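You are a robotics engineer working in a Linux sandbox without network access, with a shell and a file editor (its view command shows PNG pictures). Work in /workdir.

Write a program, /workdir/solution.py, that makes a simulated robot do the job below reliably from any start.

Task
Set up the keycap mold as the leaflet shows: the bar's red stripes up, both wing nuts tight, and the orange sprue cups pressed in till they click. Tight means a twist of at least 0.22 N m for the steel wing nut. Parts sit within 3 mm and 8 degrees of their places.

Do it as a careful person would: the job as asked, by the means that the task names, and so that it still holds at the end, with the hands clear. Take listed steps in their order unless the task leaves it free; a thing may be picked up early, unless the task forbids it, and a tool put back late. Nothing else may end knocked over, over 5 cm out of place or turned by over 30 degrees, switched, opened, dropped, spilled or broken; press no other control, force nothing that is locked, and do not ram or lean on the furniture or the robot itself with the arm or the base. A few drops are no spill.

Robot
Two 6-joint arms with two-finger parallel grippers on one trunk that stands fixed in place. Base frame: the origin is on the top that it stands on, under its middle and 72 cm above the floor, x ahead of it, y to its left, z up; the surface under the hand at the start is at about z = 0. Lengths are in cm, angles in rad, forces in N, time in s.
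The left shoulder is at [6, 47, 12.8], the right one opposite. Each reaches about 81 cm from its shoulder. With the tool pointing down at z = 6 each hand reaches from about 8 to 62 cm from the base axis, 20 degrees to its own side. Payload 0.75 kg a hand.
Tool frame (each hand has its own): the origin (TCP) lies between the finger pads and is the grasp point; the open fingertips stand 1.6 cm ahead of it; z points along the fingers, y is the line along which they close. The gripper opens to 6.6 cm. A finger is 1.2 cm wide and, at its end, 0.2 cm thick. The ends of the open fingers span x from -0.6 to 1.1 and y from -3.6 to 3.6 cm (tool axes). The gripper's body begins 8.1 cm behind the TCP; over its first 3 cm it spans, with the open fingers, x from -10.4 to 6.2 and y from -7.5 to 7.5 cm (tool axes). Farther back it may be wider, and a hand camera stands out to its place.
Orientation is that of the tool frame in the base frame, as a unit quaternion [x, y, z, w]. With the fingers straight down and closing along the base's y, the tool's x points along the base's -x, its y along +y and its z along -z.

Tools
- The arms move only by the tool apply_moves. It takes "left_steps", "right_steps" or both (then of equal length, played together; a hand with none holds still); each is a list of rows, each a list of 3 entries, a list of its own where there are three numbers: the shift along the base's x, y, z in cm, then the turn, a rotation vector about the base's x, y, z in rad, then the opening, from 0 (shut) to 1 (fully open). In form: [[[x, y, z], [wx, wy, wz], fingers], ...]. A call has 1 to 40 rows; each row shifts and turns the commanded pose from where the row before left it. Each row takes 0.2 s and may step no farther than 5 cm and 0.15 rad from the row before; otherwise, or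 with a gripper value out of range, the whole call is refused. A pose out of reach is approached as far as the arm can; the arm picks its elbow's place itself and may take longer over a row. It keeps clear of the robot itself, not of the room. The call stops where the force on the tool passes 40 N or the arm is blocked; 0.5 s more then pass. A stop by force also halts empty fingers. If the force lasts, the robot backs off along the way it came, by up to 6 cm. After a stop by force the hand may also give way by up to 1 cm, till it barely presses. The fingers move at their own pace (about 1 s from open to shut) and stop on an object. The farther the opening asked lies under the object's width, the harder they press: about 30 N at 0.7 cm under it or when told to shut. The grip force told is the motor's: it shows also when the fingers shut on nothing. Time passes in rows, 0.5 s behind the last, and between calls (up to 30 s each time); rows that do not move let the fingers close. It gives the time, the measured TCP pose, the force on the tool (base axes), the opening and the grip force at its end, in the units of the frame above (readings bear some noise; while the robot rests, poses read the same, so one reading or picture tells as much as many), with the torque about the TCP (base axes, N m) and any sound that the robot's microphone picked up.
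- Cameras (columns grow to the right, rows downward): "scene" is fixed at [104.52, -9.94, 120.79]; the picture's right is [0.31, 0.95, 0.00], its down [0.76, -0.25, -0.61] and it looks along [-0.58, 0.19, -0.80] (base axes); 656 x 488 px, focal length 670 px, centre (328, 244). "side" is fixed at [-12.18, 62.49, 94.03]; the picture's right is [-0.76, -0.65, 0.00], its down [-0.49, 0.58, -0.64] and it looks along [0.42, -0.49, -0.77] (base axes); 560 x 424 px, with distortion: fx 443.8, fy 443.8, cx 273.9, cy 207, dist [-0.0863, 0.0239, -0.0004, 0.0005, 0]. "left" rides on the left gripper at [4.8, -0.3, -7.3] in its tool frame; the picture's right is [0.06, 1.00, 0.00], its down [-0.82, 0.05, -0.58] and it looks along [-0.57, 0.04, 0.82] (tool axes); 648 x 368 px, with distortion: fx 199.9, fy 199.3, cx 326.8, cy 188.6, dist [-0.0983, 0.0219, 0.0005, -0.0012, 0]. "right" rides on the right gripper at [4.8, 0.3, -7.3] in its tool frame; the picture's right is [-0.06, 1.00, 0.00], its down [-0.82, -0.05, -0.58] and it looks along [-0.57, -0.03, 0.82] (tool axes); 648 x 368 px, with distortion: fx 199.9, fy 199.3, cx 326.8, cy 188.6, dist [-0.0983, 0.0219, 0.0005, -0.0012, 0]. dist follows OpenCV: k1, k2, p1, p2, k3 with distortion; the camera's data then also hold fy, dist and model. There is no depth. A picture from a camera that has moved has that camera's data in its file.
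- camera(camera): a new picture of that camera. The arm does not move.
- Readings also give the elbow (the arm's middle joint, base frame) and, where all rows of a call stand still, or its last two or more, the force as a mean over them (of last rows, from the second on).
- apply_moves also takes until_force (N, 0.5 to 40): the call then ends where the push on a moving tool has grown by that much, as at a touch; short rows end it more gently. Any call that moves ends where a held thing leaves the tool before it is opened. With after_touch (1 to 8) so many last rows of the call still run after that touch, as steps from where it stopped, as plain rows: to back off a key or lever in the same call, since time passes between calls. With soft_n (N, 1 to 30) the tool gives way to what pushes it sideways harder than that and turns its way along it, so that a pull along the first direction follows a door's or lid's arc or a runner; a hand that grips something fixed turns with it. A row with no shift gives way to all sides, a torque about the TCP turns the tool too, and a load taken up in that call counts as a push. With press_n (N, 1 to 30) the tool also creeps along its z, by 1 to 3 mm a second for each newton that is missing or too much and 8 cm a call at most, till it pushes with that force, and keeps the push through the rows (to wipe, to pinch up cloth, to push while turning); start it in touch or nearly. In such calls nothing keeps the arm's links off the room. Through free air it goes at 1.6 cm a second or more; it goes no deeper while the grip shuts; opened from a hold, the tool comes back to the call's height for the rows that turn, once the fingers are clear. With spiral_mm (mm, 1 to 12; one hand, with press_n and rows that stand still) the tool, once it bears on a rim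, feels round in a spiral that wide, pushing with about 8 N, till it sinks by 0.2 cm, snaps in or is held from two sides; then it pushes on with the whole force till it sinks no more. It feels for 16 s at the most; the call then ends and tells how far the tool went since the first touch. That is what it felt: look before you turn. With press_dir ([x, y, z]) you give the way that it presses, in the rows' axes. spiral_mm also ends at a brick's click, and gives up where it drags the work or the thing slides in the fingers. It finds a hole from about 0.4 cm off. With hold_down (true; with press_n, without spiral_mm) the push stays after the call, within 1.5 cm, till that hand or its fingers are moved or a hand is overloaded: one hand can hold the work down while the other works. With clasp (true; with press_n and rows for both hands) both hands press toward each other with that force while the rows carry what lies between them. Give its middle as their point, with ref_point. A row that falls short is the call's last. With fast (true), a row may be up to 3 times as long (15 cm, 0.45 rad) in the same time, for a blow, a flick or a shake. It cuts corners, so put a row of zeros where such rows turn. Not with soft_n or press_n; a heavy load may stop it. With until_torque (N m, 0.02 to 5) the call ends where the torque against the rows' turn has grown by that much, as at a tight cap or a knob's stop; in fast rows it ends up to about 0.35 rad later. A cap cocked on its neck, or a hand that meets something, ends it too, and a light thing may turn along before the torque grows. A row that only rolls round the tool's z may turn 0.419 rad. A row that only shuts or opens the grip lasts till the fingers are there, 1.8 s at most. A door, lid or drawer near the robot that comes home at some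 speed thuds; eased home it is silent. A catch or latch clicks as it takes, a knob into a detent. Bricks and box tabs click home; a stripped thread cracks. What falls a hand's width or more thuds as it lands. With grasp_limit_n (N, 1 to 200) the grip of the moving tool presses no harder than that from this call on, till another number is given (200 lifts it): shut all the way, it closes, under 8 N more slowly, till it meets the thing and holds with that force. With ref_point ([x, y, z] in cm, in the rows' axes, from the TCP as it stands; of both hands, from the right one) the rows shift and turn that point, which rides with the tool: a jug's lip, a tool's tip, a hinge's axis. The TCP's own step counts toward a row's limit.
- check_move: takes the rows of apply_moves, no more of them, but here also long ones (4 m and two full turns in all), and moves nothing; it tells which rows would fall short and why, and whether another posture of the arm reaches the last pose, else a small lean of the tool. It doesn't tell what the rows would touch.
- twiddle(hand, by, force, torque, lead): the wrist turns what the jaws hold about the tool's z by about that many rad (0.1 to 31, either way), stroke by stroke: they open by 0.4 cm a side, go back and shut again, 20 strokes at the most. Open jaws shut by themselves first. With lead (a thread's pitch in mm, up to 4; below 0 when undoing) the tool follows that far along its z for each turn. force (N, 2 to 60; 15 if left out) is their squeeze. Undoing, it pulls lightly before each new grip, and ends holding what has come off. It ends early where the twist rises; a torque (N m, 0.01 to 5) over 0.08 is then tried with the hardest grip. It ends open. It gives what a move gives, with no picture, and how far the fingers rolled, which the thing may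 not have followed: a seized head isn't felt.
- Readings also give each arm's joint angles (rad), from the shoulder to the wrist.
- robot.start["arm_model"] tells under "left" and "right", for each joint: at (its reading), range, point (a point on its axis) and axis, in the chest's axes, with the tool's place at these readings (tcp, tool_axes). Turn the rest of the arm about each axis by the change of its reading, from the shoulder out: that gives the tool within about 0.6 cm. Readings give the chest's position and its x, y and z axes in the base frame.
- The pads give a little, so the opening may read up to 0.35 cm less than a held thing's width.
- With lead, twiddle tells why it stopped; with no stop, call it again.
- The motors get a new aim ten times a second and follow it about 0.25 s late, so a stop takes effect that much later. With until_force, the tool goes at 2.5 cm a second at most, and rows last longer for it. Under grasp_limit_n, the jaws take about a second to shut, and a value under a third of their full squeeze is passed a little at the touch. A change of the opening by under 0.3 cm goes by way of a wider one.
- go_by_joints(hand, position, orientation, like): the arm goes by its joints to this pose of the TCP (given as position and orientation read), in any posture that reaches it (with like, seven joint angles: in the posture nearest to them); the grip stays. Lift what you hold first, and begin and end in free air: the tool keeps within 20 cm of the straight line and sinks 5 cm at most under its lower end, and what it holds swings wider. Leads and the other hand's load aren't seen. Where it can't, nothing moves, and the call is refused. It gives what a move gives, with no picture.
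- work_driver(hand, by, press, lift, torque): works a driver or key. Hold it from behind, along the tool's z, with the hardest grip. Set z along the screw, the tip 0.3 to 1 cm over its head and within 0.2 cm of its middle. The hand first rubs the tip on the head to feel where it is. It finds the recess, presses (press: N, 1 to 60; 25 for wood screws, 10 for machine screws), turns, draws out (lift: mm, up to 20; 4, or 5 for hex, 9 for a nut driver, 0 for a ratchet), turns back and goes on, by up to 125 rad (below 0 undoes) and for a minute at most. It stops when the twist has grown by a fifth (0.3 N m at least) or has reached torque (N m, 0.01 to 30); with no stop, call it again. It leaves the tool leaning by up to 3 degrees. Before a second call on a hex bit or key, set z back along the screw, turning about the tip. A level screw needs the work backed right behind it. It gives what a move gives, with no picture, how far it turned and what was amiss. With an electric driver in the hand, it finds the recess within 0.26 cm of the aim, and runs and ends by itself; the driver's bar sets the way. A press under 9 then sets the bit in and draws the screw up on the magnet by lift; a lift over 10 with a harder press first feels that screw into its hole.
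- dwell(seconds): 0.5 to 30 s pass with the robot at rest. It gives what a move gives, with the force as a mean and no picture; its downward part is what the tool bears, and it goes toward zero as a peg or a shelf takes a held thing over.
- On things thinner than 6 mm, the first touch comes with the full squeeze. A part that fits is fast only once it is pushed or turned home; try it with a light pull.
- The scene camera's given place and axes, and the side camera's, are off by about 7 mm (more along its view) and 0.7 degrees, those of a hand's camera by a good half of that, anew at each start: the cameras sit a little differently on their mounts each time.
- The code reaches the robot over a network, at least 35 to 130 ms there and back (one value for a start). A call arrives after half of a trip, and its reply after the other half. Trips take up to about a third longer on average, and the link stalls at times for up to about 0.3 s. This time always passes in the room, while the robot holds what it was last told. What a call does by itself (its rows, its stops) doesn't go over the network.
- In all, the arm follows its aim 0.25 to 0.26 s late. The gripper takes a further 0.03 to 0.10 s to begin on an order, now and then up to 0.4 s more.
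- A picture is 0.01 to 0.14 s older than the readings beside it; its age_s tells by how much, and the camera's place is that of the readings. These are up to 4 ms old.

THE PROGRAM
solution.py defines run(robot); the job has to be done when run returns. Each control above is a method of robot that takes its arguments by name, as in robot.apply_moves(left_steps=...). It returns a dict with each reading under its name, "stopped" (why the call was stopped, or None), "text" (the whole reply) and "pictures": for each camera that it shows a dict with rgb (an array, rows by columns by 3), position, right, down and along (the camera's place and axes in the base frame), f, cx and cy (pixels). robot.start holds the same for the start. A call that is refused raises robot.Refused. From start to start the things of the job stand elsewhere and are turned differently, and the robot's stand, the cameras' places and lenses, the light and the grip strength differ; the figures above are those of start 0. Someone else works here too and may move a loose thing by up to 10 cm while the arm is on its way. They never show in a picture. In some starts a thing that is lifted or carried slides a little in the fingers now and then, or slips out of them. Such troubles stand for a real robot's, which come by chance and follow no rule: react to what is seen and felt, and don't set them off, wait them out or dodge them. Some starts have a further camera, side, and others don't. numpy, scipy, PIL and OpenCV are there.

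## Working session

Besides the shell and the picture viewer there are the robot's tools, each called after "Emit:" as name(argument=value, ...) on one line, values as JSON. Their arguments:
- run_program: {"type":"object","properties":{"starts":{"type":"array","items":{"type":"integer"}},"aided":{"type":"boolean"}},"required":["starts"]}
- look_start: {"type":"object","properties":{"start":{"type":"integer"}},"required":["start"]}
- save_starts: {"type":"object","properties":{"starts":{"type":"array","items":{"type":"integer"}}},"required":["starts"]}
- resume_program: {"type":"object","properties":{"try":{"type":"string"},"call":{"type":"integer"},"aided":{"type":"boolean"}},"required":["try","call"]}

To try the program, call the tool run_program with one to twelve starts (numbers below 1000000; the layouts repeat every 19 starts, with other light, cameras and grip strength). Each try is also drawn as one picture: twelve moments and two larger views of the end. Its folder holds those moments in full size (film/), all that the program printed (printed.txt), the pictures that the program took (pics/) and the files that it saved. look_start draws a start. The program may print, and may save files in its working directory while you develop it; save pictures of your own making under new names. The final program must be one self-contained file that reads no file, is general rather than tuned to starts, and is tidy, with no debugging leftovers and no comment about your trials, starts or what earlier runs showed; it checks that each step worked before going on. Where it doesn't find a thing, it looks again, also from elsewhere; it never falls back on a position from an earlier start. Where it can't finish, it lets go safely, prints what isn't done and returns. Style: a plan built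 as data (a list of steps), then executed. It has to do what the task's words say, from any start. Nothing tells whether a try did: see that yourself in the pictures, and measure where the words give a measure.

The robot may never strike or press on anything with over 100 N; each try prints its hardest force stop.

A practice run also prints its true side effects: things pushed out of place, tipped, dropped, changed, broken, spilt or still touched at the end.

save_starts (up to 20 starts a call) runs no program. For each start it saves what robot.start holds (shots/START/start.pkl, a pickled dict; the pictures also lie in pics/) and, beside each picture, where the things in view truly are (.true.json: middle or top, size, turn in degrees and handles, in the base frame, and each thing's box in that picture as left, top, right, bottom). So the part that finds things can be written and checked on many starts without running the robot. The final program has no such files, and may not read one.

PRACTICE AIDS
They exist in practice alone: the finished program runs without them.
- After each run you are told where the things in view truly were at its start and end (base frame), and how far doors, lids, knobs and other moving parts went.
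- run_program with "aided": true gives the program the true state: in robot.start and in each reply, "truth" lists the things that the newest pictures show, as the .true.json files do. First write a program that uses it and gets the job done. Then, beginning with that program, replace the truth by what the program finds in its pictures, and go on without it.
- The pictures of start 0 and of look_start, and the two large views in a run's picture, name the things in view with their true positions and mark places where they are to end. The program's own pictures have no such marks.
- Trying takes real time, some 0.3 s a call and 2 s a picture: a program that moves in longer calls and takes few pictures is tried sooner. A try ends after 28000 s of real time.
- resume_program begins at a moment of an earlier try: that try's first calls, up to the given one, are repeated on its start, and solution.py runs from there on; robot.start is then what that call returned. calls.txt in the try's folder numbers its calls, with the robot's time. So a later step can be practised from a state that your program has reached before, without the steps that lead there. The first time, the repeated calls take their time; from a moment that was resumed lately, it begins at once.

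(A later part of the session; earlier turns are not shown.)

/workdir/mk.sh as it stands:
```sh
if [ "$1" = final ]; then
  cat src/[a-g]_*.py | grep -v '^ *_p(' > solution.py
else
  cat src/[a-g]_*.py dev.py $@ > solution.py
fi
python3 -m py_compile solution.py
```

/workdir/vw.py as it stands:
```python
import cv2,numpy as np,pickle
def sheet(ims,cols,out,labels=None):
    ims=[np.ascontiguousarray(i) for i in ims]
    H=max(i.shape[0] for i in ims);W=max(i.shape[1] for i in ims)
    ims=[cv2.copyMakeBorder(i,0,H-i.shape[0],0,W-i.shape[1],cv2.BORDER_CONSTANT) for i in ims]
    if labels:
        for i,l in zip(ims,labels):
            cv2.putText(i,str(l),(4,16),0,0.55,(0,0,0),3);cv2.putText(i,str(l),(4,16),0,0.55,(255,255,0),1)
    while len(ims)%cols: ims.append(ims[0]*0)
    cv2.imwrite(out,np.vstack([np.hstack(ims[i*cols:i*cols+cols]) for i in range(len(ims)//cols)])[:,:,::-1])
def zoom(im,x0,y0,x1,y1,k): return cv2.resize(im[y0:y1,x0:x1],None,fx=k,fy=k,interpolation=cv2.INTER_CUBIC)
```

Emit:
run_program(starts=[27,28,29,30,31,32,33,34,35,36])

```text
start 27: the program ran to its end; ended at 652 s after 483 calls; force stops 0; side effects: none; picture: runs/015_start27/film.png
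truly, at the start (base frame, cm): pink mold block middle [22.2, 20.5, 2.0], turned -86.0 degrees; small mold core middle [29.7, -25.5, 1.7], turned -93.0 degrees; teal mold block middle [26.2, 29.0, 2.0], turned -89.0 degrees; large mold core middle [21.7, -18.5, 1.7], turned -89.0 degrees; yellow mold block middle [30.2, 22.5, 2.0], turned -87.0 degrees; medium mold core middle [29.2, -17.5, 1.7], turned -91.0 degrees; mold clamp bar middle [18.7, 1.5, 2.3], turned -90.0 degrees; steel wing nut middle [38.2, 24.5, 1.9], turned -90.0 degrees; steel wing nut middle [38.2, 31.5, 1.9], turned -90.0 degrees; sprue cup middle [38.2, -22.5, 2.0], turned -90.0 degrees; sprue cup middle [38.2, -27.8, 2.0], turned -90.0 degrees; sprue cup middle [38.2, -33.1, 2.0], turned -90.0 degrees; mold clamp base middle [27.2, 1.5, 4.3], turned -90.0 degrees; keycap mold board middle [30.7, 1.5, 1.0], turned -90.0 degrees; yellow tray middle [27.2, -50.5, 1.5], turned -90.0 degrees
truly, at the end (base frame, cm): pink mold block middle [27.2, 7.5, 3.2], turned -91.0 degrees; small mold core middle [27.2, 7.5, 4.5], turned -91.0 degrees; teal mold block middle [27.1, 1.5, 3.2], turned -91.0 degrees; large mold core middle [27.1, 1.6, 4.5], turned -91.0 degrees; yellow mold block middle [27.0, -4.4, 3.2], turned -91.0 degrees; medium mold core middle [27.1, -4.4, 4.5], turned -91.0 degrees; mold clamp bar middle [27.2, 1.5, 5.7], turned -91.0 degrees; steel wing nut middle [27.3, 12.7, 7.1], turned -137.0 degrees; steel wing nut middle [26.9, -9.7, 7.0], turned 179.0 degrees; sprue cup middle [27.0, -4.5, 6.5], turned -108.0 degrees; sprue cup middle [27.3, 7.5, 6.5], turned -37.0 degrees; sprue cup middle [27.2, 1.5, 6.5], turned -91.0 degrees; yellow tray middle [27.2, -50.5, 1.5],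 turned -90.0 degrees; keycap mold leaflet middle [58.6, 45.9, 13.3], turned -89.0 degrees; mold clamp base middle [27.1, 1.5, 4.3], turned -91.0 degrees; keycap mold board middle [30.7, 1.5, 1.0], turned -90.0 degrees
The mold is set up.

start 28: the program ran to its end; ended at 661 s after 474 calls; force stops 0; side effects: none; picture: runs/015_start28/film.png
truly, at the start (base frame, cm): pink mold block middle [22.2, 20.5, 2.0], turned -86.0 degrees; small mold core middle [29.7, -25.5, 1.7], turned -93.0 degrees; teal mold block middle [26.2, 29.0, 2.0], turned -89.0 degrees; large mold core middle [21.7, -18.5, 1.7], turned -89.0 degrees; yellow mold block middle [30.2, 22.5, 2.0], turned -87.0 degrees; medium mold core middle [29.2, -17.5, 1.7], turned -91.0 degrees; mold clamp bar middle [18.7, 1.5, 2.3], turned -90.0 degrees; steel wing nut middle [38.2, 24.5, 1.9], turned -90.0 degrees; steel wing nut middle [38.2, 31.5, 1.9], turned -90.0 degrees; sprue cup middle [38.2, -22.5, 2.0], turned -90.0 degrees; sprue cup middle [38.2, -27.8, 2.0], turned -90.0 degrees; sprue cup middle [38.2, -33.1, 2.0], turned -90.0 degrees; mold clamp base middle [27.2, 1.5, 4.3], turned -90.0 degrees; keycap mold board middle [30.7, 1.5, 1.0], turned -90.0 degrees; yellow tray middle [27.2, -50.5, 1.5], turned -90.0 degrees; keycap mold leaflet middle [58.2, 43.5, 13.3], turned -90.0 degrees
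truly, at the end (base frame, cm): pink mold block middle [27.3, 7.4, 3.2], turned -90.0 degrees; small mold core middle [27.2, 7.4, 4.5], turned -90.0 degrees; teal mold block middle [27.2, 1.4, 3.2], turned -90.0 degrees; large mold core middle [27.2, 1.5, 4.5], turned -90.0 degrees; yellow mold block middle [27.2, -4.5, 3.2], turned -91.0 degrees; medium mold core middle [27.2, -4.6, 4.5], turned -91.0 degrees; mold clamp bar middle [27.3, 1.5, 5.7], turned -90.0 degrees; steel wing nut middle [27.2, 12.7, 7.1], turned -136.0 degrees; steel wing nut middle [27.2, -9.7, 7.0], turned -162.0 degrees; sprue cup middle [27.3, -4.5, 6.5], turned -106.0 degrees; sprue cup middle [27.3, 7.5, 6.5], turned -23.0 degrees; sprue cup middle [27.3, 1.5, 6.5], turned -104.0 degrees; yellow tray middle [27.2, -50.5, 1.5], turned -90.0 degrees; keycap mold leaflet middle [58.2, 43.5, 13.3], turned -90.0 degrees; mold clamp base middle [27.2, 1.5, 4.3], turned -90.0 degrees; keycap mold board middle [30.7, 1.5, 1.0], turned -90.0 degrees
Trying to put in the yellow block: the yellow block is not where it was
Trying to tighten the wing nut 1: the wing nut 1 is not where it was
The mold is set up.

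start 29: the program ran to its end; ended at 648 s after 487 calls; force stops 0; side effects: none; picture: runs/015_start29/film.png
truly, at the start (base frame, cm): pink mold block middle [22.2, 20.5, 2.0], turned -86.0 degrees; small mold core middle [29.7, -25.5, 1.7], turned -93.0 degrees; teal mold block middle [26.2, 29.0, 2.0], turned -89.0 degrees; large mold core middle [21.7, -18.5, 1.7], turned -89.0 degrees; yellow mold block middle [30.2, 22.5, 2.0], turned -87.0 degrees; medium mold core middle [29.2, -17.5, 1.7], turned -91.0 degrees; mold clamp bar middle [18.7, 1.5, 2.3], turned -90.0 degrees; steel wing nut middle [38.2, 24.5, 1.9], turned -90.0 degrees; steel wing nut middle [38.2, 31.5, 1.9], turned -90.0 degrees; sprue cup middle [38.2, -22.5, 2.0], turned -90.0 degrees; sprue cup middle [38.2, -27.8, 2.0], turned -90.0 degrees; sprue cup middle [38.2, -33.1, 2.0], turned -90.0 degrees; mold clamp base middle [27.2, 1.5, 4.3], turned -90.0 degrees; keycap mold board middle [30.7, 1.5, 1.0], turned -90.0 degrees; yellow tray middle [27.2, -50.5, 1.5], turned -90.0 degrees; keycap mold leaflet middle [58.2, 43.5, 13.3], turned -90.0 degrees
truly, at the end (base frame, cm): pink mold block middle [27.2, 7.5, 3.2], turned -90.0 degrees; small mold core middle [27.2, 7.5, 4.5], turned -90.0 degrees; teal mold block middle [27.2, 1.5, 3.2], turned -90.0 degrees; large mold core middle [27.2, 1.6, 4.5], turned -90.0 degrees; yellow mold block middle [27.2, -4.4, 3.2], turned -90.0 degrees; medium mold core middle [27.2, -4.5, 4.5], turned -90.0 degrees; mold clamp bar middle [27.2, 1.4, 5.7], turned -90.0 degrees; steel wing nut middle [27.2, 12.7, 7.1], turned -90.0 degrees; steel wing nut middle [27.2, -9.7, 7.0], turned -170.0 degrees; sprue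 cup middle [27.2, -4.6, 6.5], turned -105.0 degrees; sprue cup middle [27.3, 7.4, 6.5], turned -44.0 degrees; sprue cup middle [27.2, 1.4, 6.5], turned -75.0 degrees; yellow tray middle [27.2, -50.5, 1.5], turned -90.0 degrees; keycap mold leaflet middle [58.2, 43.5, 13.3], turned -90.0 degrees; mold clamp base middle [27.2, 1.5, 4.3], turned -90.0 degrees; keycap mold board middle [30.7, 1.5, 1.0], turned -90.0 degrees
Trying to put in the wing nut 2: the wing nut 2 is not where it was
The mold is set up.

start 30: the program ran to its end; ended at 649 s after 458 calls; force stops 0; side effects: none; picture: runs/015_start30/film.png
truly, at the start (base frame, cm): pink mold block middle [22.2, 20.5, 2.0], turned -86.0 degrees; small mold core middle [29.7, -25.5, 1.7], turned -93.0 degrees; teal mold block middle [26.2, 29.0, 2.0], turned -89.0 degrees; large mold core middle [21.7, -18.5, 1.7], turned -89.0 degrees; yellow mold block middle [30.2, 22.5, 2.0], turned -87.0 degrees; medium mold core middle [29.2, -17.5, 1.7], turned -91.0 degrees; mold clamp bar middle [18.7, 1.5, 2.3], turned -90.0 degrees; steel wing nut middle [38.2, 24.5, 1.9], turned -90.0 degrees; steel wing nut middle [38.2, 31.5, 1.9], turned -90.0 degrees; sprue cup middle [38.2, -22.5, 2.0], turned -90.0 degrees; sprue cup middle [38.2, -27.8, 2.0], turned -90.0 degrees; sprue cup middle [38.2, -33.1, 2.0], turned -90.0 degrees; mold clamp base middle [27.2, 1.5, 4.3], turned -90.0 degrees; keycap mold board middle [30.7, 1.5, 1.0], turned -90.0 degrees; yellow tray middle [27.2, -50.5, 1.5], turned -90.0 degrees; keycap mold leaflet middle [58.2, 43.5, 13.3], turned -90.0 degrees
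truly, at the end (base frame, cm): pink mold block middle [27.2, 7.5, 3.2], turned -90.0 degrees; small mold core middle [27.3, 7.4, 4.5], turned -90.0 degrees; teal mold block middle [27.3, 1.5, 3.2], turned -90.0 degrees; large mold core middle [27.3, 1.6, 4.5], turned -90.0 degrees; yellow mold block middle [27.2, -4.5, 3.2], turned -90.0 degrees; medium mold core middle [27.3, -4.5, 4.5], turned -90.0 degrees; mold clamp bar middle [27.3, 1.4, 5.7], turned -90.0 degrees; steel wing nut middle [27.2, 12.7, 7.1], turned -135.0 degrees; steel wing nut middle [27.2, -9.7, 7.0], turned -173.0 degrees; sprue cup middle [27.3, 7.4, 6.5], turned -12.0 degrees; sprue cup middle [27.3, 1.4, 6.5], turned -85.0 degrees; sprue cup middle [27.3, -4.6, 6.5], turned -89.0 degrees; yellow tray middle [27.2, -50.5, 1.5], turned -90.0 degrees; keycap mold leaflet middle [58.2, 43.5, 13.3], turned -90.0 degrees; mold clamp base middle [27.2, 1.5, 4.3], turned -90.0 degrees; keycap mold board middle [30.7, 1.5, 1.0], turned -90.0 degrees
Trying to put in the pink block: the pink block is not where it was
The mold is set up.

start 31: the program ran to its end; ended at 579 s after 436 calls; force stops 0; side effects: none; picture: runs/015_start31/film.png
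truly, at the start (base frame, cm): pink mold block middle [22.2, 20.5, 2.0], turned -86.0 degrees; small mold core middle [29.7, -25.5, 1.7], turned -93.0 degrees; teal mold block middle [26.2, 29.0, 2.0], turned -89.0 degrees; large mold core middle [21.7, -18.5, 1.7], turned -89.0 degrees; yellow mold block middle [30.2, 22.5, 2.0], turned -87.0 degrees; medium mold core middle [29.2, -17.5, 1.7], turned -91.0 degrees; mold clamp bar middle [18.7, 1.5, 2.3], turned -90.0 degrees; steel wing nut middle [38.2, 24.5, 1.9], turned -90.0 degrees; steel wing nut middle [38.2, 31.5, 1.9], turned -90.0 degrees; sprue cup middle [38.2, -22.5, 2.0], turned -90.0 degrees; sprue cup middle [38.2, -27.8, 2.0], turned -90.0 degrees; sprue cup middle [38.2, -33.1, 2.0], turned -90.0 degrees; mold clamp base middle [27.2, 1.5, 4.3], turned -90.0 degrees; keycap mold board middle [30.7, 1.5, 1.0], turned -90.0 degrees; yellow tray middle [27.2, -50.5, 1.5], turned -90.0 degrees
truly, at the end (base frame, cm): pink mold block middle [27.3, 7.5, 3.2], turned -90.0 degrees; small mold core middle [27.2, 7.4, 4.5], turned -90.0 degrees; teal mold block middle [27.2, 1.5, 3.2], turned -90.0 degrees; large mold core middle [27.2, 1.5, 4.5], turned -90.0 degrees; yellow mold block middle [27.2, -4.5, 3.2], turned -90.0 degrees; medium mold core middle [27.2, -4.6, 4.5], turned -90.0 degrees; mold clamp bar middle [27.2, 1.5, 5.7], turned -90.0 degrees; steel wing nut middle [27.2, -9.7, 7.0], turned -169.0 degrees; steel wing nut middle [27.2, 12.7, 7.1], turned -134.0 degrees; sprue cup middle [27.2, 7.5, 6.5], turned -67.0 degrees; sprue cup middle [27.2, 1.5, 6.5], turned -80.0 degrees; sprue cup middle [27.2, -4.5, 6.5], turned -115.0 degrees; yellow tray middle [27.2, -50.5, 1.5],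 turned -90.0 degrees; keycap mold leaflet middle [58.2, 43.5, 13.3], turned -90.0 degrees; mold clamp base middle [27.2, 1.5, 4.3], turned -90.0 degrees; keycap mold board middle [30.7, 1.5, 1.0], turned -90.0 degrees
The mold is set up.

start 32: the program ran to its end; ended at 609 s after 442 calls; force stops 0; side effects: none; picture: runs/015_start32/film.png
truly, at the start (base frame, cm): pink mold block middle [22.2, 20.5, 2.0], turned -86.0 degrees; small mold core middle [29.7, -25.5, 1.7], turned -93.0 degrees; teal mold block middle [26.2, 29.0, 2.0], turned -89.0 degrees; large mold core middle [21.7, -18.5, 1.7], turned -89.0 degrees; yellow mold block middle [30.2, 22.5, 2.0], turned -87.0 degrees; medium mold core middle [29.2, -17.5, 1.7], turned -91.0 degrees; mold clamp bar middle [18.7, 1.5, 2.3], turned -90.0 degrees; steel wing nut middle [38.2, 24.5, 1.9], turned -90.0 degrees; steel wing nut middle [38.2, 31.5, 1.9], turned -90.0 degrees; sprue cup middle [38.2, -22.5, 2.0], turned -90.0 degrees; sprue cup middle [38.2, -27.8, 2.0], turned -90.0 degrees; sprue cup middle [38.2, -33.1, 2.0], turned -90.0 degrees; mold clamp base middle [27.2, 1.5, 4.3], turned -90.0 degrees; keycap mold board middle [30.7, 1.5, 1.0], turned -90.0 degrees; yellow tray middle [27.2, -50.5, 1.5], turned -90.0 degrees; keycap mold leaflet middle [58.2, 43.5, 13.3], turned -90.0 degrees
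truly, at the end (base frame, cm): pink mold block middle [27.2, 7.5, 3.2], turned -90.0 degrees; small mold core middle [27.2, 7.4, 4.5], turned -90.0 degrees; teal mold block middle [27.2, 1.5, 3.2], turned -90.0 degrees; large mold core middle [27.2, 1.5, 4.5], turned -90.0 degrees; yellow mold block middle [27.2, -4.4, 3.2], turned -90.0 degrees; medium mold core middle [27.3, -4.5, 4.5], turned -90.0 degrees; mold clamp bar middle [27.2, 1.5, 5.7], turned -90.0 degrees; steel wing nut middle [27.2, 12.7, 7.1], turned -135.0 degrees; steel wing nut middle [27.2, -9.7, 7.0], turned -171.0 degrees; sprue cup middle [27.2, -4.5, 6.5], turned -75.0 degrees; sprue cup middle [27.2, 7.5, 6.5], turned -15.0 degrees; sprue cup middle [27.2, 1.5, 6.5], turned -90.0 degrees; yellow tray middle [27.2, -50.5, 1.5], turned -90.0 degrees; keycap mold leaflet middle [58.2, 43.5, 13.3], turned -90.0 degrees; mold clamp base middle [27.2, 1.5, 4.3], turned -90.0 degrees; keycap mold board middle [30.7, 1.5, 1.0], turned -90.0 degrees
The mold is set up.

start 33: the program ran to its end; ended at 658 s after 498 calls; force stops 0; side effects: none; picture: runs/015_start33/film.png
truly, at the start (base frame, cm): pink mold block middle [22.2, 20.5, 2.0], turned -86.0 degrees; small mold core middle [29.7, -25.5, 1.7], turned -93.0 degrees; teal mold block middle [26.2, 29.0, 2.0], turned -89.0 degrees; large mold core middle [21.7, -18.5, 1.7], turned -89.0 degrees; yellow mold block middle [30.2, 22.5, 2.0], turned -87.0 degrees; medium mold core middle [29.2, -17.5, 1.7], turned -91.0 degrees; mold clamp bar middle [18.7, 1.5, 2.3], turned -90.0 degrees; steel wing nut middle [38.2, 24.5, 1.9], turned -90.0 degrees; steel wing nut middle [38.2, 31.5, 1.9], turned -90.0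 degrees; sprue cup middle [38.2, -22.5, 2.0], turned -90.0 degrees; sprue cup middle [38.2, -27.8, 2.0], turned -90.0 degrees; sprue cup middle [38.2, -33.1, 2.0], turned -90.0 degrees; mold clamp base middle [27.2, 1.5, 4.3], turned -90.0 degrees; keycap mold board middle [30.7, 1.5, 1.0], turned -90.0 degrees; yellow tray middle [27.2, -50.5, 1.5], turned -90.0 degrees
truly, at the end (base frame, cm): pink mold block middle [27.2, 7.5, 3.2], turned -90.0 degrees; small mold core middle [27.2, 7.5, 4.5], turned -90.0 degrees; teal mold block middle [27.2, 1.5, 3.2], turned -90.0 degrees; large mold core middle [27.2, 1.5, 4.5], turned -90.0 degrees; yellow mold block middle [27.2, -4.5, 3.2], turned -90.0 degrees; medium mold core middle [27.2, -4.5, 4.5], turned -90.0 degrees; mold clamp bar middle [27.3, 1.5, 5.7], turned -90.0 degrees; steel wing nut middle [27.2, -9.7, 7.0], turned -179.0 degrees; steel wing nut middle [27.2, 12.7, 7.1], turned -136.0 degrees; sprue cup middle [27.3, 7.5, 6.5], turned -18.0 degrees; sprue cup middle [27.3, 1.5, 6.5], turned -77.0 degrees; sprue cup middle [27.3, -4.5, 6.5], turned -85.0 degrees; yellow tray middle [27.2, -50.5, 1.5], turned -90.0 degrees; keycap mold leaflet middle [58.2, 43.5, 13.3], turned -90.0 degrees; mold clamp base middle [27.2, 1.5, 4.3], turned -90.0 degrees; keycap mold board middle [30.7, 1.5, 1.0], turned -90.0 degrees
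Trying to put in the clamp bar: stopped in row 8 (left hand): the held thing left the tool; the commanded pose is now the measured one
Trying to tighten the wing nut 1: the wing nut 1 is not where it was
The mold is set up.

start 34: the program ran to its end; ended at 599 s after 451 calls; force stops 0; side effects: none; picture: runs/015_start34/film.png
truly, at the start (base frame, cm): pink mold block middle [22.2, 20.5, 2.0], turned -86.0 degrees; small mold core middle [29.7, -25.5, 1.7], turned -93.0 degrees; teal mold block middle [26.2, 29.0, 2.0], turned -89.0 degrees; large mold core middle [21.7, -18.5, 1.7], turned -89.0 degrees; yellow mold block middle [30.2, 22.5, 2.0], turned -87.0 degrees; medium mold core middle [29.2, -17.5, 1.7], turned -91.0 degrees; mold clamp bar middle [18.7, 1.5, 2.3], turned -90.0 degrees; steel wing nut middle [38.2, 24.5, 1.9], turned -90.0 degrees; steel wing nut middle [38.2, 31.5, 1.9], turned -90.0 degrees; sprue cup middle [38.2, -22.5, 2.0], turned -90.0 degrees; sprue cup middle [38.2, -27.8, 2.0], turned -90.0 degrees; sprue cup middle [38.2, -33.1, 2.0], turned -90.0 degrees; mold clamp base middle [27.2, 1.5, 4.3], turned -90.0 degrees; keycap mold board middle [30.7, 1.5, 1.0], turned -90.0 degrees; yellow tray middle [27.2, -50.5, 1.5], turned -90.0 degrees; keycap mold leaflet middle [58.2, 43.5, 13.3], turned -90.0 degrees
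truly, at the end (base frame, cm): pink mold block middle [27.2, 7.5, 3.2], turned -90.0 degrees; small mold core middle [27.2, 7.5, 4.5], turned -90.0 degrees; teal mold block middle [27.2, 1.5, 3.2], turned -90.0 degrees; large mold core middle [27.1, 1.5, 4.5], turned -90.0 degrees; yellow mold block middle [27.2, -4.5, 3.2], turned -90.0 degrees; medium mold core middle [27.3, -4.5, 4.5], turned -90.0 degrees; mold clamp bar middle [27.2, 1.4, 5.7], turned -90.0 degrees; steel wing nut middle [27.2, -9.7, 7.0], turned -176.0 degrees; steel wing nut middle [27.2, 12.7, 7.1], turned -135.0 degrees; sprue cup middle [27.3, 7.4, 6.5], turned -22.0 degrees; sprue cup middle [27.2, 1.4, 6.5], turned -117.0 degrees; sprue cup middle [27.2, -4.6, 6.5], turned -99.0 degrees; yellow tray middle [27.2, -50.5, 1.5], turned -90.0 degrees; keycap mold leaflet middle [58.2, 43.5, 13.3], turned -90.0 degrees; mold clamp base middle [27.2, 1.5, 4.3], turned -90.0 degrees; keycap mold board middle [30.7, 1.5, 1.0], turned -90.0 degrees
The mold is set up.

start 35: the program ran to its end; ended at 635 s after 457 calls; force stops 0; side effects: none; picture: runs/015_start35/film.png
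truly, at the start (base frame, cm): pink mold block middle [22.2, 20.5, 2.0], turned -86.0 degrees; small mold core middle [29.7, -25.5, 1.7], turned -93.0 degrees; teal mold block middle [26.2, 29.0, 2.0], turned -89.0 degrees; large mold core middle [21.7, -18.5, 1.7], turned -89.0 degrees; yellow mold block middle [30.2, 22.5, 2.0], turned -87.0 degrees; medium mold core middle [29.2, -17.5, 1.7], turned -91.0 degrees; mold clamp bar middle [18.7, 1.5, 2.3], turned -90.0 degrees; steel wing nut middle [38.2, 24.5, 1.9], turned -90.0 degrees; steel wing nut middle [38.2, 31.5, 1.9], turned -90.0 degrees; sprue cup middle [38.2, -22.5, 2.0], turned -90.0 degrees; sprue cup middle [38.2, -27.8, 2.0], turned -90.0 degrees; sprue cup middle [38.2, -33.1, 2.0], turned -90.0 degrees; mold clamp base middle [27.2, 1.5, 4.3], turned -90.0 degrees; keycap mold board middle [30.7, 1.5, 1.0], turned -90.0 degrees; yellow tray middle [27.2, -50.5, 1.5], turned -90.0 degrees
truly, at the end (base frame, cm): pink mold block middle [27.2, 7.5, 3.2], turned -89.0 degrees; small mold core middle [27.2, 7.5, 4.5], turned -89.0 degrees; teal mold block middle [27.2, 1.5, 3.2], turned -90.0 degrees; large mold core middle [27.2, 1.5, 4.5], turned -90.0 degrees; yellow mold block middle [27.2, -4.5, 3.2], turned -90.0 degrees; medium mold core middle [27.2, -4.5, 4.5], turned -90.0 degrees; mold clamp bar middle [27.3, 1.4, 5.7], turned -90.0 degrees; steel wing nut middle [27.2, -9.7, 7.0], turned 174.0 degrees; steel wing nut middle [27.2, 12.7, 7.1], turned -135.0 degrees; sprue cup middle [27.3, 7.4, 6.5], turned -23.0 degrees; sprue cup middle [27.3, 1.4, 6.5], turned -76.0 degrees; sprue cup middle [27.2, -4.6, 6.5], turned -106.0 degrees; yellow tray middle [27.2, -50.5, 1.5],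 turned -90.0 degrees; keycap mold leaflet middle [58.2, 43.5, 13.3], turned -90.0 degrees; mold clamp base middle [27.2, 1.5, 4.3], turned -90.0 degrees; keycap mold board middle [30.7, 1.5, 1.0], turned -90.0 degrees
The mold is set up.

start 36: the program ran to its end; ended at 746 s after 593 calls; force stops 0; side effects: none; picture: runs/015_start36/film.png
truly, at the start (base frame, cm): pink mold block middle [22.2, 20.5, 2.0], turned -86.0 degrees; small mold core middle [29.7, -25.5, 1.7], turned -93.0 degrees; teal mold block middle [26.2, 29.0, 2.0], turned -89.0 degrees; large mold core middle [21.7, -18.5, 1.7], turned -89.0 degrees; yellow mold block middle [30.2, 22.5, 2.0], turned -87.0 degrees; medium mold core middle [29.2, -17.5, 1.7], turned -91.0 degrees; mold clamp bar middle [18.7, 1.5, 2.3], turned -90.0 degrees; steel wing nut middle [38.2, 24.5, 1.9], turned -90.0 degrees; steel wing nut middle [38.2, 31.5, 1.9], turned -90.0 degrees; sprue cup middle [38.2, -22.5, 2.0], turned -90.0 degrees; sprue cup middle [38.2, -27.8, 2.0], turned -90.0 degrees; sprue cup middle [38.2, -33.1, 2.0], turned -90.0 degrees; mold clamp base middle [27.2, 1.5, 4.3], turned -90.0 degrees; keycap mold board middle [30.7, 1.5, 1.0], turned -90.0 degrees; keycap mold leaflet middle [58.2, 43.5, 13.3], turned -90.0 degrees; yellow tray middle [27.2, -50.5, 1.5], turned -90.0 degrees
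truly, at the end (base frame, cm): pink mold block middle [25.5, 11.4, 3.2], turned -75.0 degrees; small mold core middle [25.5, 11.4, 4.5], turned -75.0 degrees; teal mold block middle [27.0, 5.7, 3.2], turned -75.0 degrees; large mold core middle [27.0, 5.6, 4.5], turned -75.0 degrees; yellow mold block middle [28.5, -0.2, 3.2], turned -75.0 degrees; medium mold core middle [28.6, -0.2, 4.5], turned -75.0 degrees; mold clamp bar middle [27.0, 5.6, 5.7], turned -75.0 degrees; steel wing nut middle [24.1, 16.5, 7.1], turned -121.0 degrees; steel wing nut middle [29.8, -5.2, 7.0], turned -159.0 degrees; sprue cup middle [28.6, -0.2, 6.5], turned -77.0 degrees; sprue cup middle [25.5, 11.4, 6.5], turned -43.0 degrees; sprue cup middle [27.0, 5.6, 6.5], turned -1.0 degrees; yellow tray middle [27.2, -50.5, 1.5], turned -90.0 degrees; mold clamp base middle [27.0, 5.6, 4.3], turned -75.0 degrees; keycap mold leaflet middle [58.2, 43.5, 13.3], turned -90.0 degrees; keycap mold board middle [30.7, 1.5, 1.0], turned -90.0 degrees
Trying to tighten the wing nut 2: the wing nut 2 is not where it was
Trying to tighten the wing nut 2: the wing nut 2 is not where it was
The mold is set up.
```

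```bash
cd /workdir; ls runs/015_start36 runs/015_start36/film; head -5 runs/015_start36/calls.txt | cut -c1-400; ls runs/015_start36/pics | wc -l; grep -n 'torque' runs/015_start36/calls.txt | cut -c1-200 | tail -30
```

```text
runs/015_start36:
calls.txt
film
film.png
pics
printed.txt
solution.py

runs/015_start36/film:
00_0s.png
01_48s.png
02_69s.png
03_104s.png
04_135s.png
05_192s.png
06_240s.png
07_332s.png
08_413s.png
09_565s.png
10_661s.png
11_746s.png
1 1.8 s apply_moves
2 1.8 s camera
3 4.8 s apply_moves
4 4.8 s camera
5 6.1 s apply_moves
374
```

View /workdir/runs/015_start36/film.png

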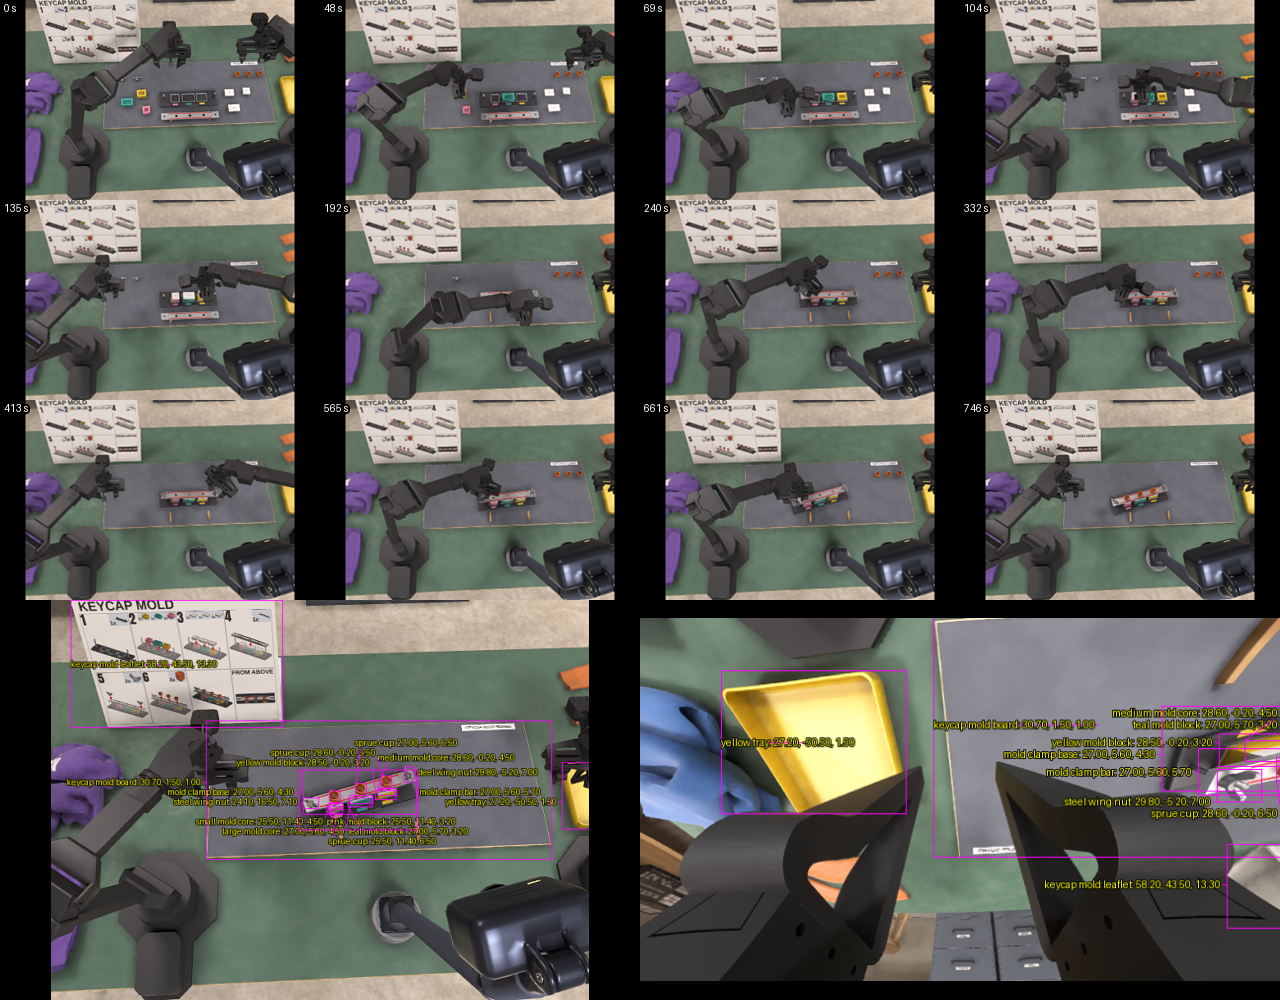

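```bash
cd /workdir; ls runs/015_start36/pics/*.png | head -8; awk '$2>440 && $2<670' runs/015_start36/calls.txt | awk '{printf "%s:%s%s ", $1,$2,($4=="camera"?"C":"")}'; echo; cat runs/015_start36/pics/100_*.json | head -60 | tr -d '\n '
```

```text
runs/015_start36/pics/000_left.png
runs/015_start36/pics/000_right.png
runs/015_start36/pics/000_scene.png
runs/015_start36/pics/000_side.png
runs/015_start36/pics/002_left.png
runs/015_start36/pics/004_right.png
runs/015_start36/pics/007_left.png
runs/015_start36/pics/009_right.png
344:446.4 345:447.7 346:450.1 347:450.1C 348:451.6 349:458.2 350:458.9 351:459.7 352:460.4 353:461.2 354:461.9 355:463.2 356:464.8 357:464.9C 358:467.8 359:471.6 360:471.6C 361:473.3 362:473.4C 363:474.8 364:483.6 365:484.9 366:487.2 367:487.3C 368:488.9 369:488.9C 370:490.4 371:498.7 372:500.1 373:502.4 374:502.6C 375:510.0 376:510.0C 377:511.5 378:515.6 379:516.4 380:517.1 381:517.8 382:518.6 383:519.3 384:520.6 385:521.4 386:522.1 387:522.9 388:523.6 389:524.4 390:525.1 391:525.9 392:526.6 393:527.3 394:528.1 395:528.8 396:529.6 397:530.3 398:531.1 399:531.8 400:532.6 401:533.3 402:534.0 403:534.8 404:535.5 405:536.3 406:537.0 407:538.2 408:539.5 409:544.2 410:545.5 411:547.9 412:547.9C 413:550.5 414:550.6C 415:552.2 416:552.3C 417:553.8 418:555.6 419:556.9 420:557.6 421:558.4 422:559.1 423:559.8 424:560.6 425:561.3 426:562.3 427:563.0 428:563.8 429:564.6 430:565.4 431:566.1 432:566.9 433:567.7 434:568.4 435:569.2 436:569.9 437:570.8 438:571.5 439:572.2 440:573.0 441:574.2 442:575.1 443:575.8 444:576.8 445:577.5 446:578.3 447:579.0 448:579.8 449:585.4 450:586.7 451:589.0 452:589.1C 453:591.2 454:591.5C 455:593.6 456:593.7C 457:596.3 458:596.3C 459:598.9 460:599.0C 461:603.5 462:603.6C 463:604.7 464:604.7C 465:606.2 466:613.8 467:614.5 468:615.3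 469:616.0 470:616.8 471:617.5 472:618.2 473:619.0 474:619.8 475:620.5 476:621.2 477:622.0 478:622.7 479:623.5 480:624.2 481:625.0 482:625.7 483:626.5 484:627.2 485:627.9 486:628.7 487:629.4 488:630.2 489:630.9 490:631.7 491:632.4 492:633.2 493:633.9 494:634.7 495:635.4 496:636.2 497:637.6 498:640.0 499:640.0C 500:642.5 501:642.5C 502:646.1 503:646.2C 504:649.4 505:649.4C 506:653.4 507:653.4C 508:654.6 509:654.7C 510:656.2 511:657.9 512:659.1 513:659.9 514:661.2 515:662.8 516:662.9C 517:666.4 518:666.5C 519:668.2 520:668.2C 521:669.3 522:669.3C 
{"position":[27.19,0.33,15.35],"right":[-0.9991,0.0261,0.0317],"down":[0.0411,0.6454,0.7627],"along":[-0.0005,0.7634,-0.646],"f":199.9,"cx":326.8,"cy":188.6,"fy":199.3,"dist":[-0.0983,0.0219,0.0005,-0.0012,0],"model":"radial","age_s":0.016}
```

```bash
cd /workdir; cat > pv.py <<'E'
import sys,glob,cv2
from vw import *
run=sys.argv[1]; ns=[int(a) for a in sys.argv[2:]]
fs=[glob.glob('%s/pics/%03d_*.png'%(run,n))[0] for n in ns]
sheet([zoom(cv2.imread(f)[:,:,::-1],120,20,540,280,1.0) for f in fs],3,'v/a.png',[f.split('/')[-1] for f in fs])
E
python3 pv.py runs/015_start36 360 362 367 369 374 376 412 414 416 452 454 462 464 499 501
```

```text
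Traceback (most recent call last):
  File "/workdir/pv.py", line 4, in <module>
    fs=[glob.glob('%s/pics/%03d_*.png'%(run,n))[0] for n in ns]
        ~~~~~~~~~~~~~~~~~~~~~~~~~~~~~~~~~~~~~~~^^^
IndexError: list index out of range
```

View /workdir/v/a.png

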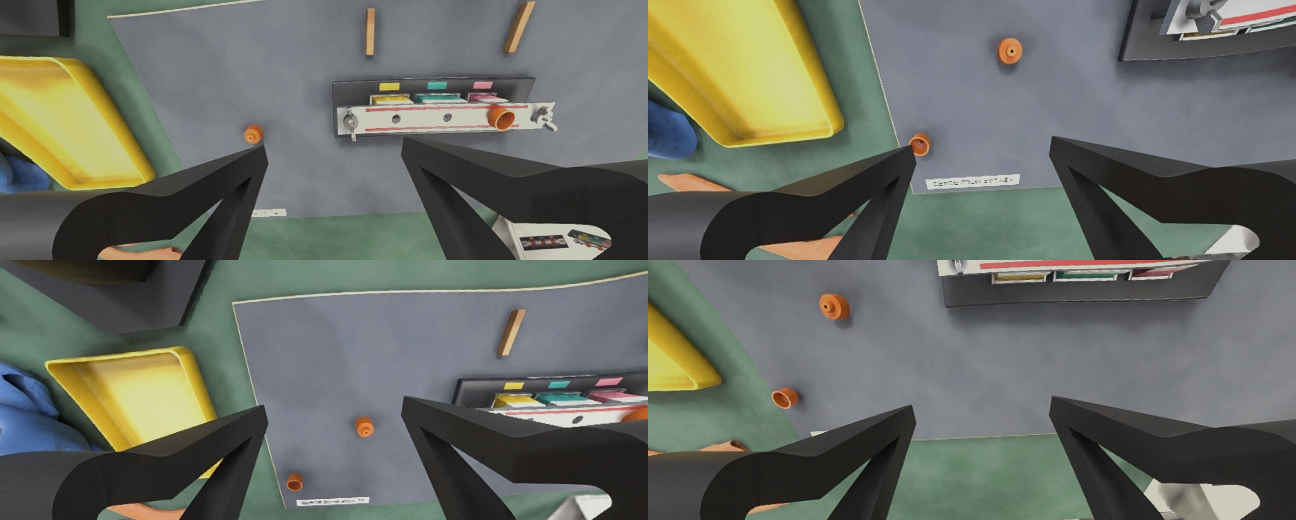

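```bash
cd /workdir; cat > pv.py <<'E'
import sys,glob,cv2
from vw import *
run=sys.argv[1]; ns=[int(a) for a in sys.argv[2:]]
calls=[int(l.split()[0]) for l in open(run+'/calls.txt') if 'camera' in l]
files=[f for f in sorted(glob.glob(run+'/pics/*.png'),key=lambda f:int(f.split('/')[-1].split('_')[0])) if '/000_' not in f]
fs=[files[calls.index(n)] for n in ns]
sheet([zoom(cv2.imread(f)[:,:,::-1],120,20,540,280,1.0) for f in fs],3,'v/a.png',ns)
E
python3 pv.py runs/015_start36 360 362 367 369 374 376 412 414 416 452 454 462 464 499 501
```

```text
(no output)
```

View /workdir/v/a.png

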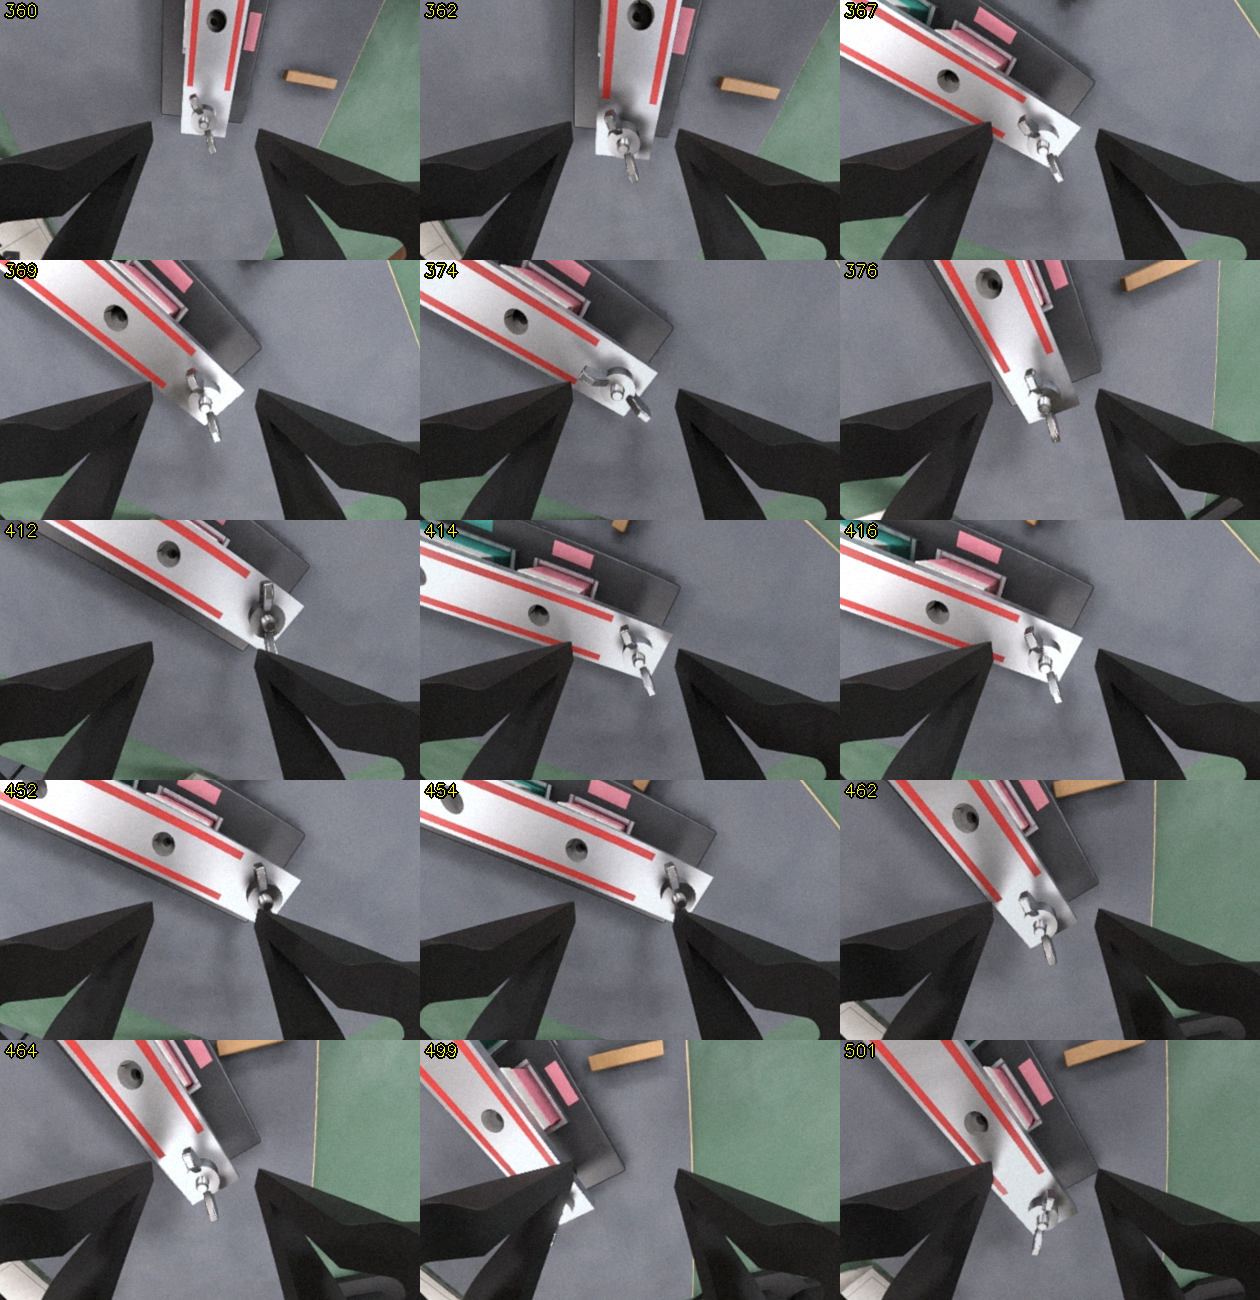

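```bash
cd /workdir; sh mk.sh; cat tf.sh
```

```text
for d in runs/$1_start*; do echo "## $d $(grep -h '== STEP \(tighten\|run\)\|fine\|stroke.*True\|height' $d/printed.txt | awk '/STEP/{printf "|"} /fine/{printf " %d",$3*100} /stroke/{printf " [%s]",$2} /height/{printf " h%s",$2}')"; done
```

Emit:
run_program(starts=[36,33,28], aided=true)

```text
start 36: the program ran to its end; ended at 598 s after 457 calls; force stops 0; side effects: none; picture: runs/016_start36/film.png
truly, at the start (base frame, cm): pink mold block middle [22.2, 20.5, 2.0], turned -86.0 degrees; small mold core middle [29.7, -25.5, 1.7], turned -93.0 degrees; teal mold block middle [26.2, 29.0, 2.0], turned -89.0 degrees; large mold core middle [21.7, -18.5, 1.7], turned -89.0 degrees; yellow mold block middle [30.2, 22.5, 2.0], turned -87.0 degrees; medium mold core middle [29.2, -17.5, 1.7], turned -91.0 degrees; mold clamp bar middle [18.7, 1.5, 2.3], turned -90.0 degrees; steel wing nut middle [38.2, 24.5, 1.9], turned -90.0 degrees; steel wing nut middle [38.2, 31.5, 1.9], turned -90.0 degrees; sprue cup middle [38.2, -22.5, 2.0], turned -90.0 degrees; sprue cup middle [38.2, -27.8, 2.0], turned -90.0 degrees; sprue cup middle [38.2, -33.1, 2.0], turned -90.0 degrees; mold clamp base middle [27.2, 1.5, 4.3], turned -90.0 degrees; keycap mold board middle [30.7, 1.5, 1.0], turned -90.0 degrees; keycap mold leaflet middle [58.2, 43.5, 13.3], turned -90.0 degrees; yellow tray middle [27.2, -50.5, 1.5], turned -90.0 degrees
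truly, at the end (base frame, cm): pink mold block middle [27.2, 7.5, 3.2], turned -90.0 degrees; small mold core middle [27.2, 7.5, 4.5], turned -90.0 degrees; teal mold block middle [27.2, 1.5, 3.2], turned -90.0 degrees; large mold core middle [27.1, 1.5, 4.5], turned -90.0 degrees; yellow mold block middle [27.2, -4.5, 3.2], turned -90.0 degrees; medium mold core middle [27.2, -4.5, 4.5], turned -90.0 degrees; mold clamp bar middle [27.2, 1.4, 5.7], turned -90.0 degrees; steel wing nut middle [27.2, 12.7, 7.1], turned -135.0 degrees; steel wing nut middle [27.2, -9.7, 7.0], turned -171.0 degrees; sprue cup middle [27.2, -4.6, 6.5], turned -98.0 degrees; sprue cup middle [27.2, 7.4, 6.5], turned -81.0 degrees; sprue cup middle [27.2, 1.4, 6.5], turned -101.0 degrees; yellow tray middle [27.2, -50.5, 1.5], turned -90.0 degrees; keycap mold leaflet middle [58.2, 43.5, 13.3], turned -90.0 degrees; mold clamp base middle [27.2, 1.5, 4.3], turned -90.0 degrees; keycap mold board middle [30.7, 1.5, 1.0], turned -90.0 degrees
                                                                                                                                                                                                                                                                                                                                                                                                                                                                                                                                                                                                                                                                                                                                                                                                                                                                                                                                                                                                                                                                                                                                                                                                                                                                                                                                                                                                                 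                                                                                                                                                                                                                                                                                                                                                                                                                                                                                                                                                                                                                                                                                                                                                                                                                                                                                                                                                                                                                                                                                                                                                                         real 1114

start 33: the program ran to its end; ended at 628 s after 456 calls; force stops 0; side effects: none; picture: runs/016_start33/film.png
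truly, at the start (base frame, cm): pink mold block middle [22.2, 20.5, 2.0], turned -86.0 degrees; small mold core middle [29.7, -25.5, 1.7], turned -93.0 degrees; teal mold block middle [26.2, 29.0, 2.0], turned -89.0 degrees; large mold core middle [21.7, -18.5, 1.7], turned -89.0 degrees; yellow mold block middle [30.2, 22.5, 2.0], turned -87.0 degrees; medium mold core middle [29.2, -17.5, 1.7], turned -91.0 degrees; mold clamp bar middle [18.7, 1.5, 2.3], turned -90.0 degrees; steel wing nut middle [38.2, 24.5, 1.9], turned -90.0 degrees; steel wing nut middle [38.2, 31.5, 1.9], turned -90.0 degrees; sprue cup middle [38.2, -22.5, 2.0], turned -90.0 degrees; sprue cup middle [38.2, -27.8, 2.0], turned -90.0 degrees; sprue cup middle [38.2, -33.1, 2.0], turned -90.0 degrees; mold clamp base middle [27.2, 1.5, 4.3], turned -90.0 degrees; keycap mold board middle [30.7, 1.5, 1.0], turned -90.0 degrees; yellow tray middle [27.2, -50.5, 1.5], turned -90.0 degrees
truly, at the end (base frame, cm): pink mold block middle [27.2, 7.5, 3.2], turned -90.0 degrees; small mold core middle [27.2, 7.4, 4.5], turned -89.0 degrees; teal mold block middle [27.2, 1.5, 3.2], turned -90.0 degrees; large mold core middle [27.3, 1.5, 4.5], turned -90.0 degrees; yellow mold block middle [27.2, -4.5, 3.2], turned -90.0 degrees; medium mold core middle [27.3, -4.5, 4.5], turned -90.0 degrees; mold clamp bar middle [27.2, 1.5, 5.7], turned -90.0 degrees; steel wing nut middle [27.2, -9.7, 7.0], turned -173.0 degrees; steel wing nut middle [27.2, 12.7, 7.1], turned -136.0 degrees; sprue cup middle [27.3, 7.5, 6.5], turned -8.0 degrees; sprue cup middle [27.2, 1.5, 6.5], turned -81.0 degrees; sprue cup middle [27.2, -4.5, 6.5], turned -105.0 degrees; yellow tray middle [27.2, -50.5, 1.5],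 turned -90.0 degrees; keycap mold leaflet middle [58.2, 43.5, 13.3], turned -90.0 degrees; mold clamp base middle [27.2, 1.5, 4.3], turned -90.0 degrees; keycap mold board middle [30.7, 1.5, 1.0], turned -90.0 degrees
                                                                                                                                                                                                                                                                                                                                                                                                                                                                                                                                                                                                                                                                                                                                                                                                                                                                                                                                                                                                                                                                                                                                                                                                                                                                                                                                                                                                                                                                                                                                                                                                                                                                                                                                                                                                                                                                                                                                                                                                                                                                                                                                                                                                                                                                     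                                                                                                                                                                                                                                                                                                                     real 1152

start 28: the program ran to its end; ended at 661 s after 469 calls; force stops 0; side effects: none; picture: runs/016_start28/film.png
truly, at the start (base frame, cm): pink mold block middle [22.2, 20.5, 2.0], turned -86.0 degrees; small mold core middle [29.7, -25.5, 1.7], turned -93.0 degrees; teal mold block middle [26.2, 29.0, 2.0], turned -89.0 degrees; large mold core middle [21.7, -18.5, 1.7], turned -89.0 degrees; yellow mold block middle [30.2, 22.5, 2.0], turned -87.0 degrees; medium mold core middle [29.2, -17.5, 1.7], turned -91.0 degrees; mold clamp bar middle [18.7, 1.5, 2.3], turned -90.0 degrees; steel wing nut middle [38.2, 24.5, 1.9], turned -90.0 degrees; steel wing nut middle [38.2, 31.5, 1.9], turned -90.0 degrees; sprue cup middle [38.2, -22.5, 2.0], turned -90.0 degrees; sprue cup middle [38.2, -27.8, 2.0], turned -90.0 degrees; sprue cup middle [38.2, -33.1, 2.0], turned -90.0 degrees; mold clamp base middle [27.2, 1.5, 4.3], turned -90.0 degrees; keycap mold board middle [30.7, 1.5, 1.0], turned -90.0 degrees; yellow tray middle [27.2, -50.5, 1.5], turned -90.0 degrees; keycap mold leaflet middle [58.2, 43.5, 13.3], turned -90.0 degrees
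truly, at the end (base frame, cm): pink mold block middle [27.3, 7.5, 3.2], turned -90.0 degrees; small mold core middle [27.3, 7.4, 4.5], turned -90.0 degrees; teal mold block middle [27.3, 1.4, 3.2], turned -90.0 degrees; large mold core middle [27.2, 1.5, 4.5], turned -90.0 degrees; yellow mold block middle [27.3, -4.5, 3.2], turned -90.0 degrees; medium mold core middle [27.2, -4.5, 4.5], turned -90.0 degrees; mold clamp bar middle [27.2, 1.4, 5.7], turned -90.0 degrees; steel wing nut middle [27.2, -9.7, 7.0], turned -170.0 degrees; steel wing nut middle [27.3, 12.7, 7.1], turned -135.0 degrees; sprue cup middle [27.2, -4.6, 6.5], turned -101.0 degrees; sprue cup middle [27.3, 7.4, 6.5], turned -44.0 degrees; sprue cup middle [27.2, 1.4, 6.5], turned -91.0 degrees; yellow tray middle [27.2, -50.5, 1.5], turned -90.0 degrees; keycap mold leaflet middle [58.2, 43.5, 13.3], turned -90.0 degrees; mold clamp base middle [27.2, 1.5, 4.3], turned -90.0 degrees; keycap mold board middle [30.7, 1.5, 1.0], turned -90.0 degrees
                                                                                                                                                                                                                                                                                                                                                                                                                                                                                                                                                                                                                                                                                                                                                                                                                                                                                                                                                                                                                                                                                                                                                                                                                                                                                                                                                                                                                 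                                                                                                                                                                                                                                                                                                                                                                                                                                                                                                                                                                                                                                                                                                                                                                                                                                                                                                                                                                                                                                                                                                                                                                         real 1222
```

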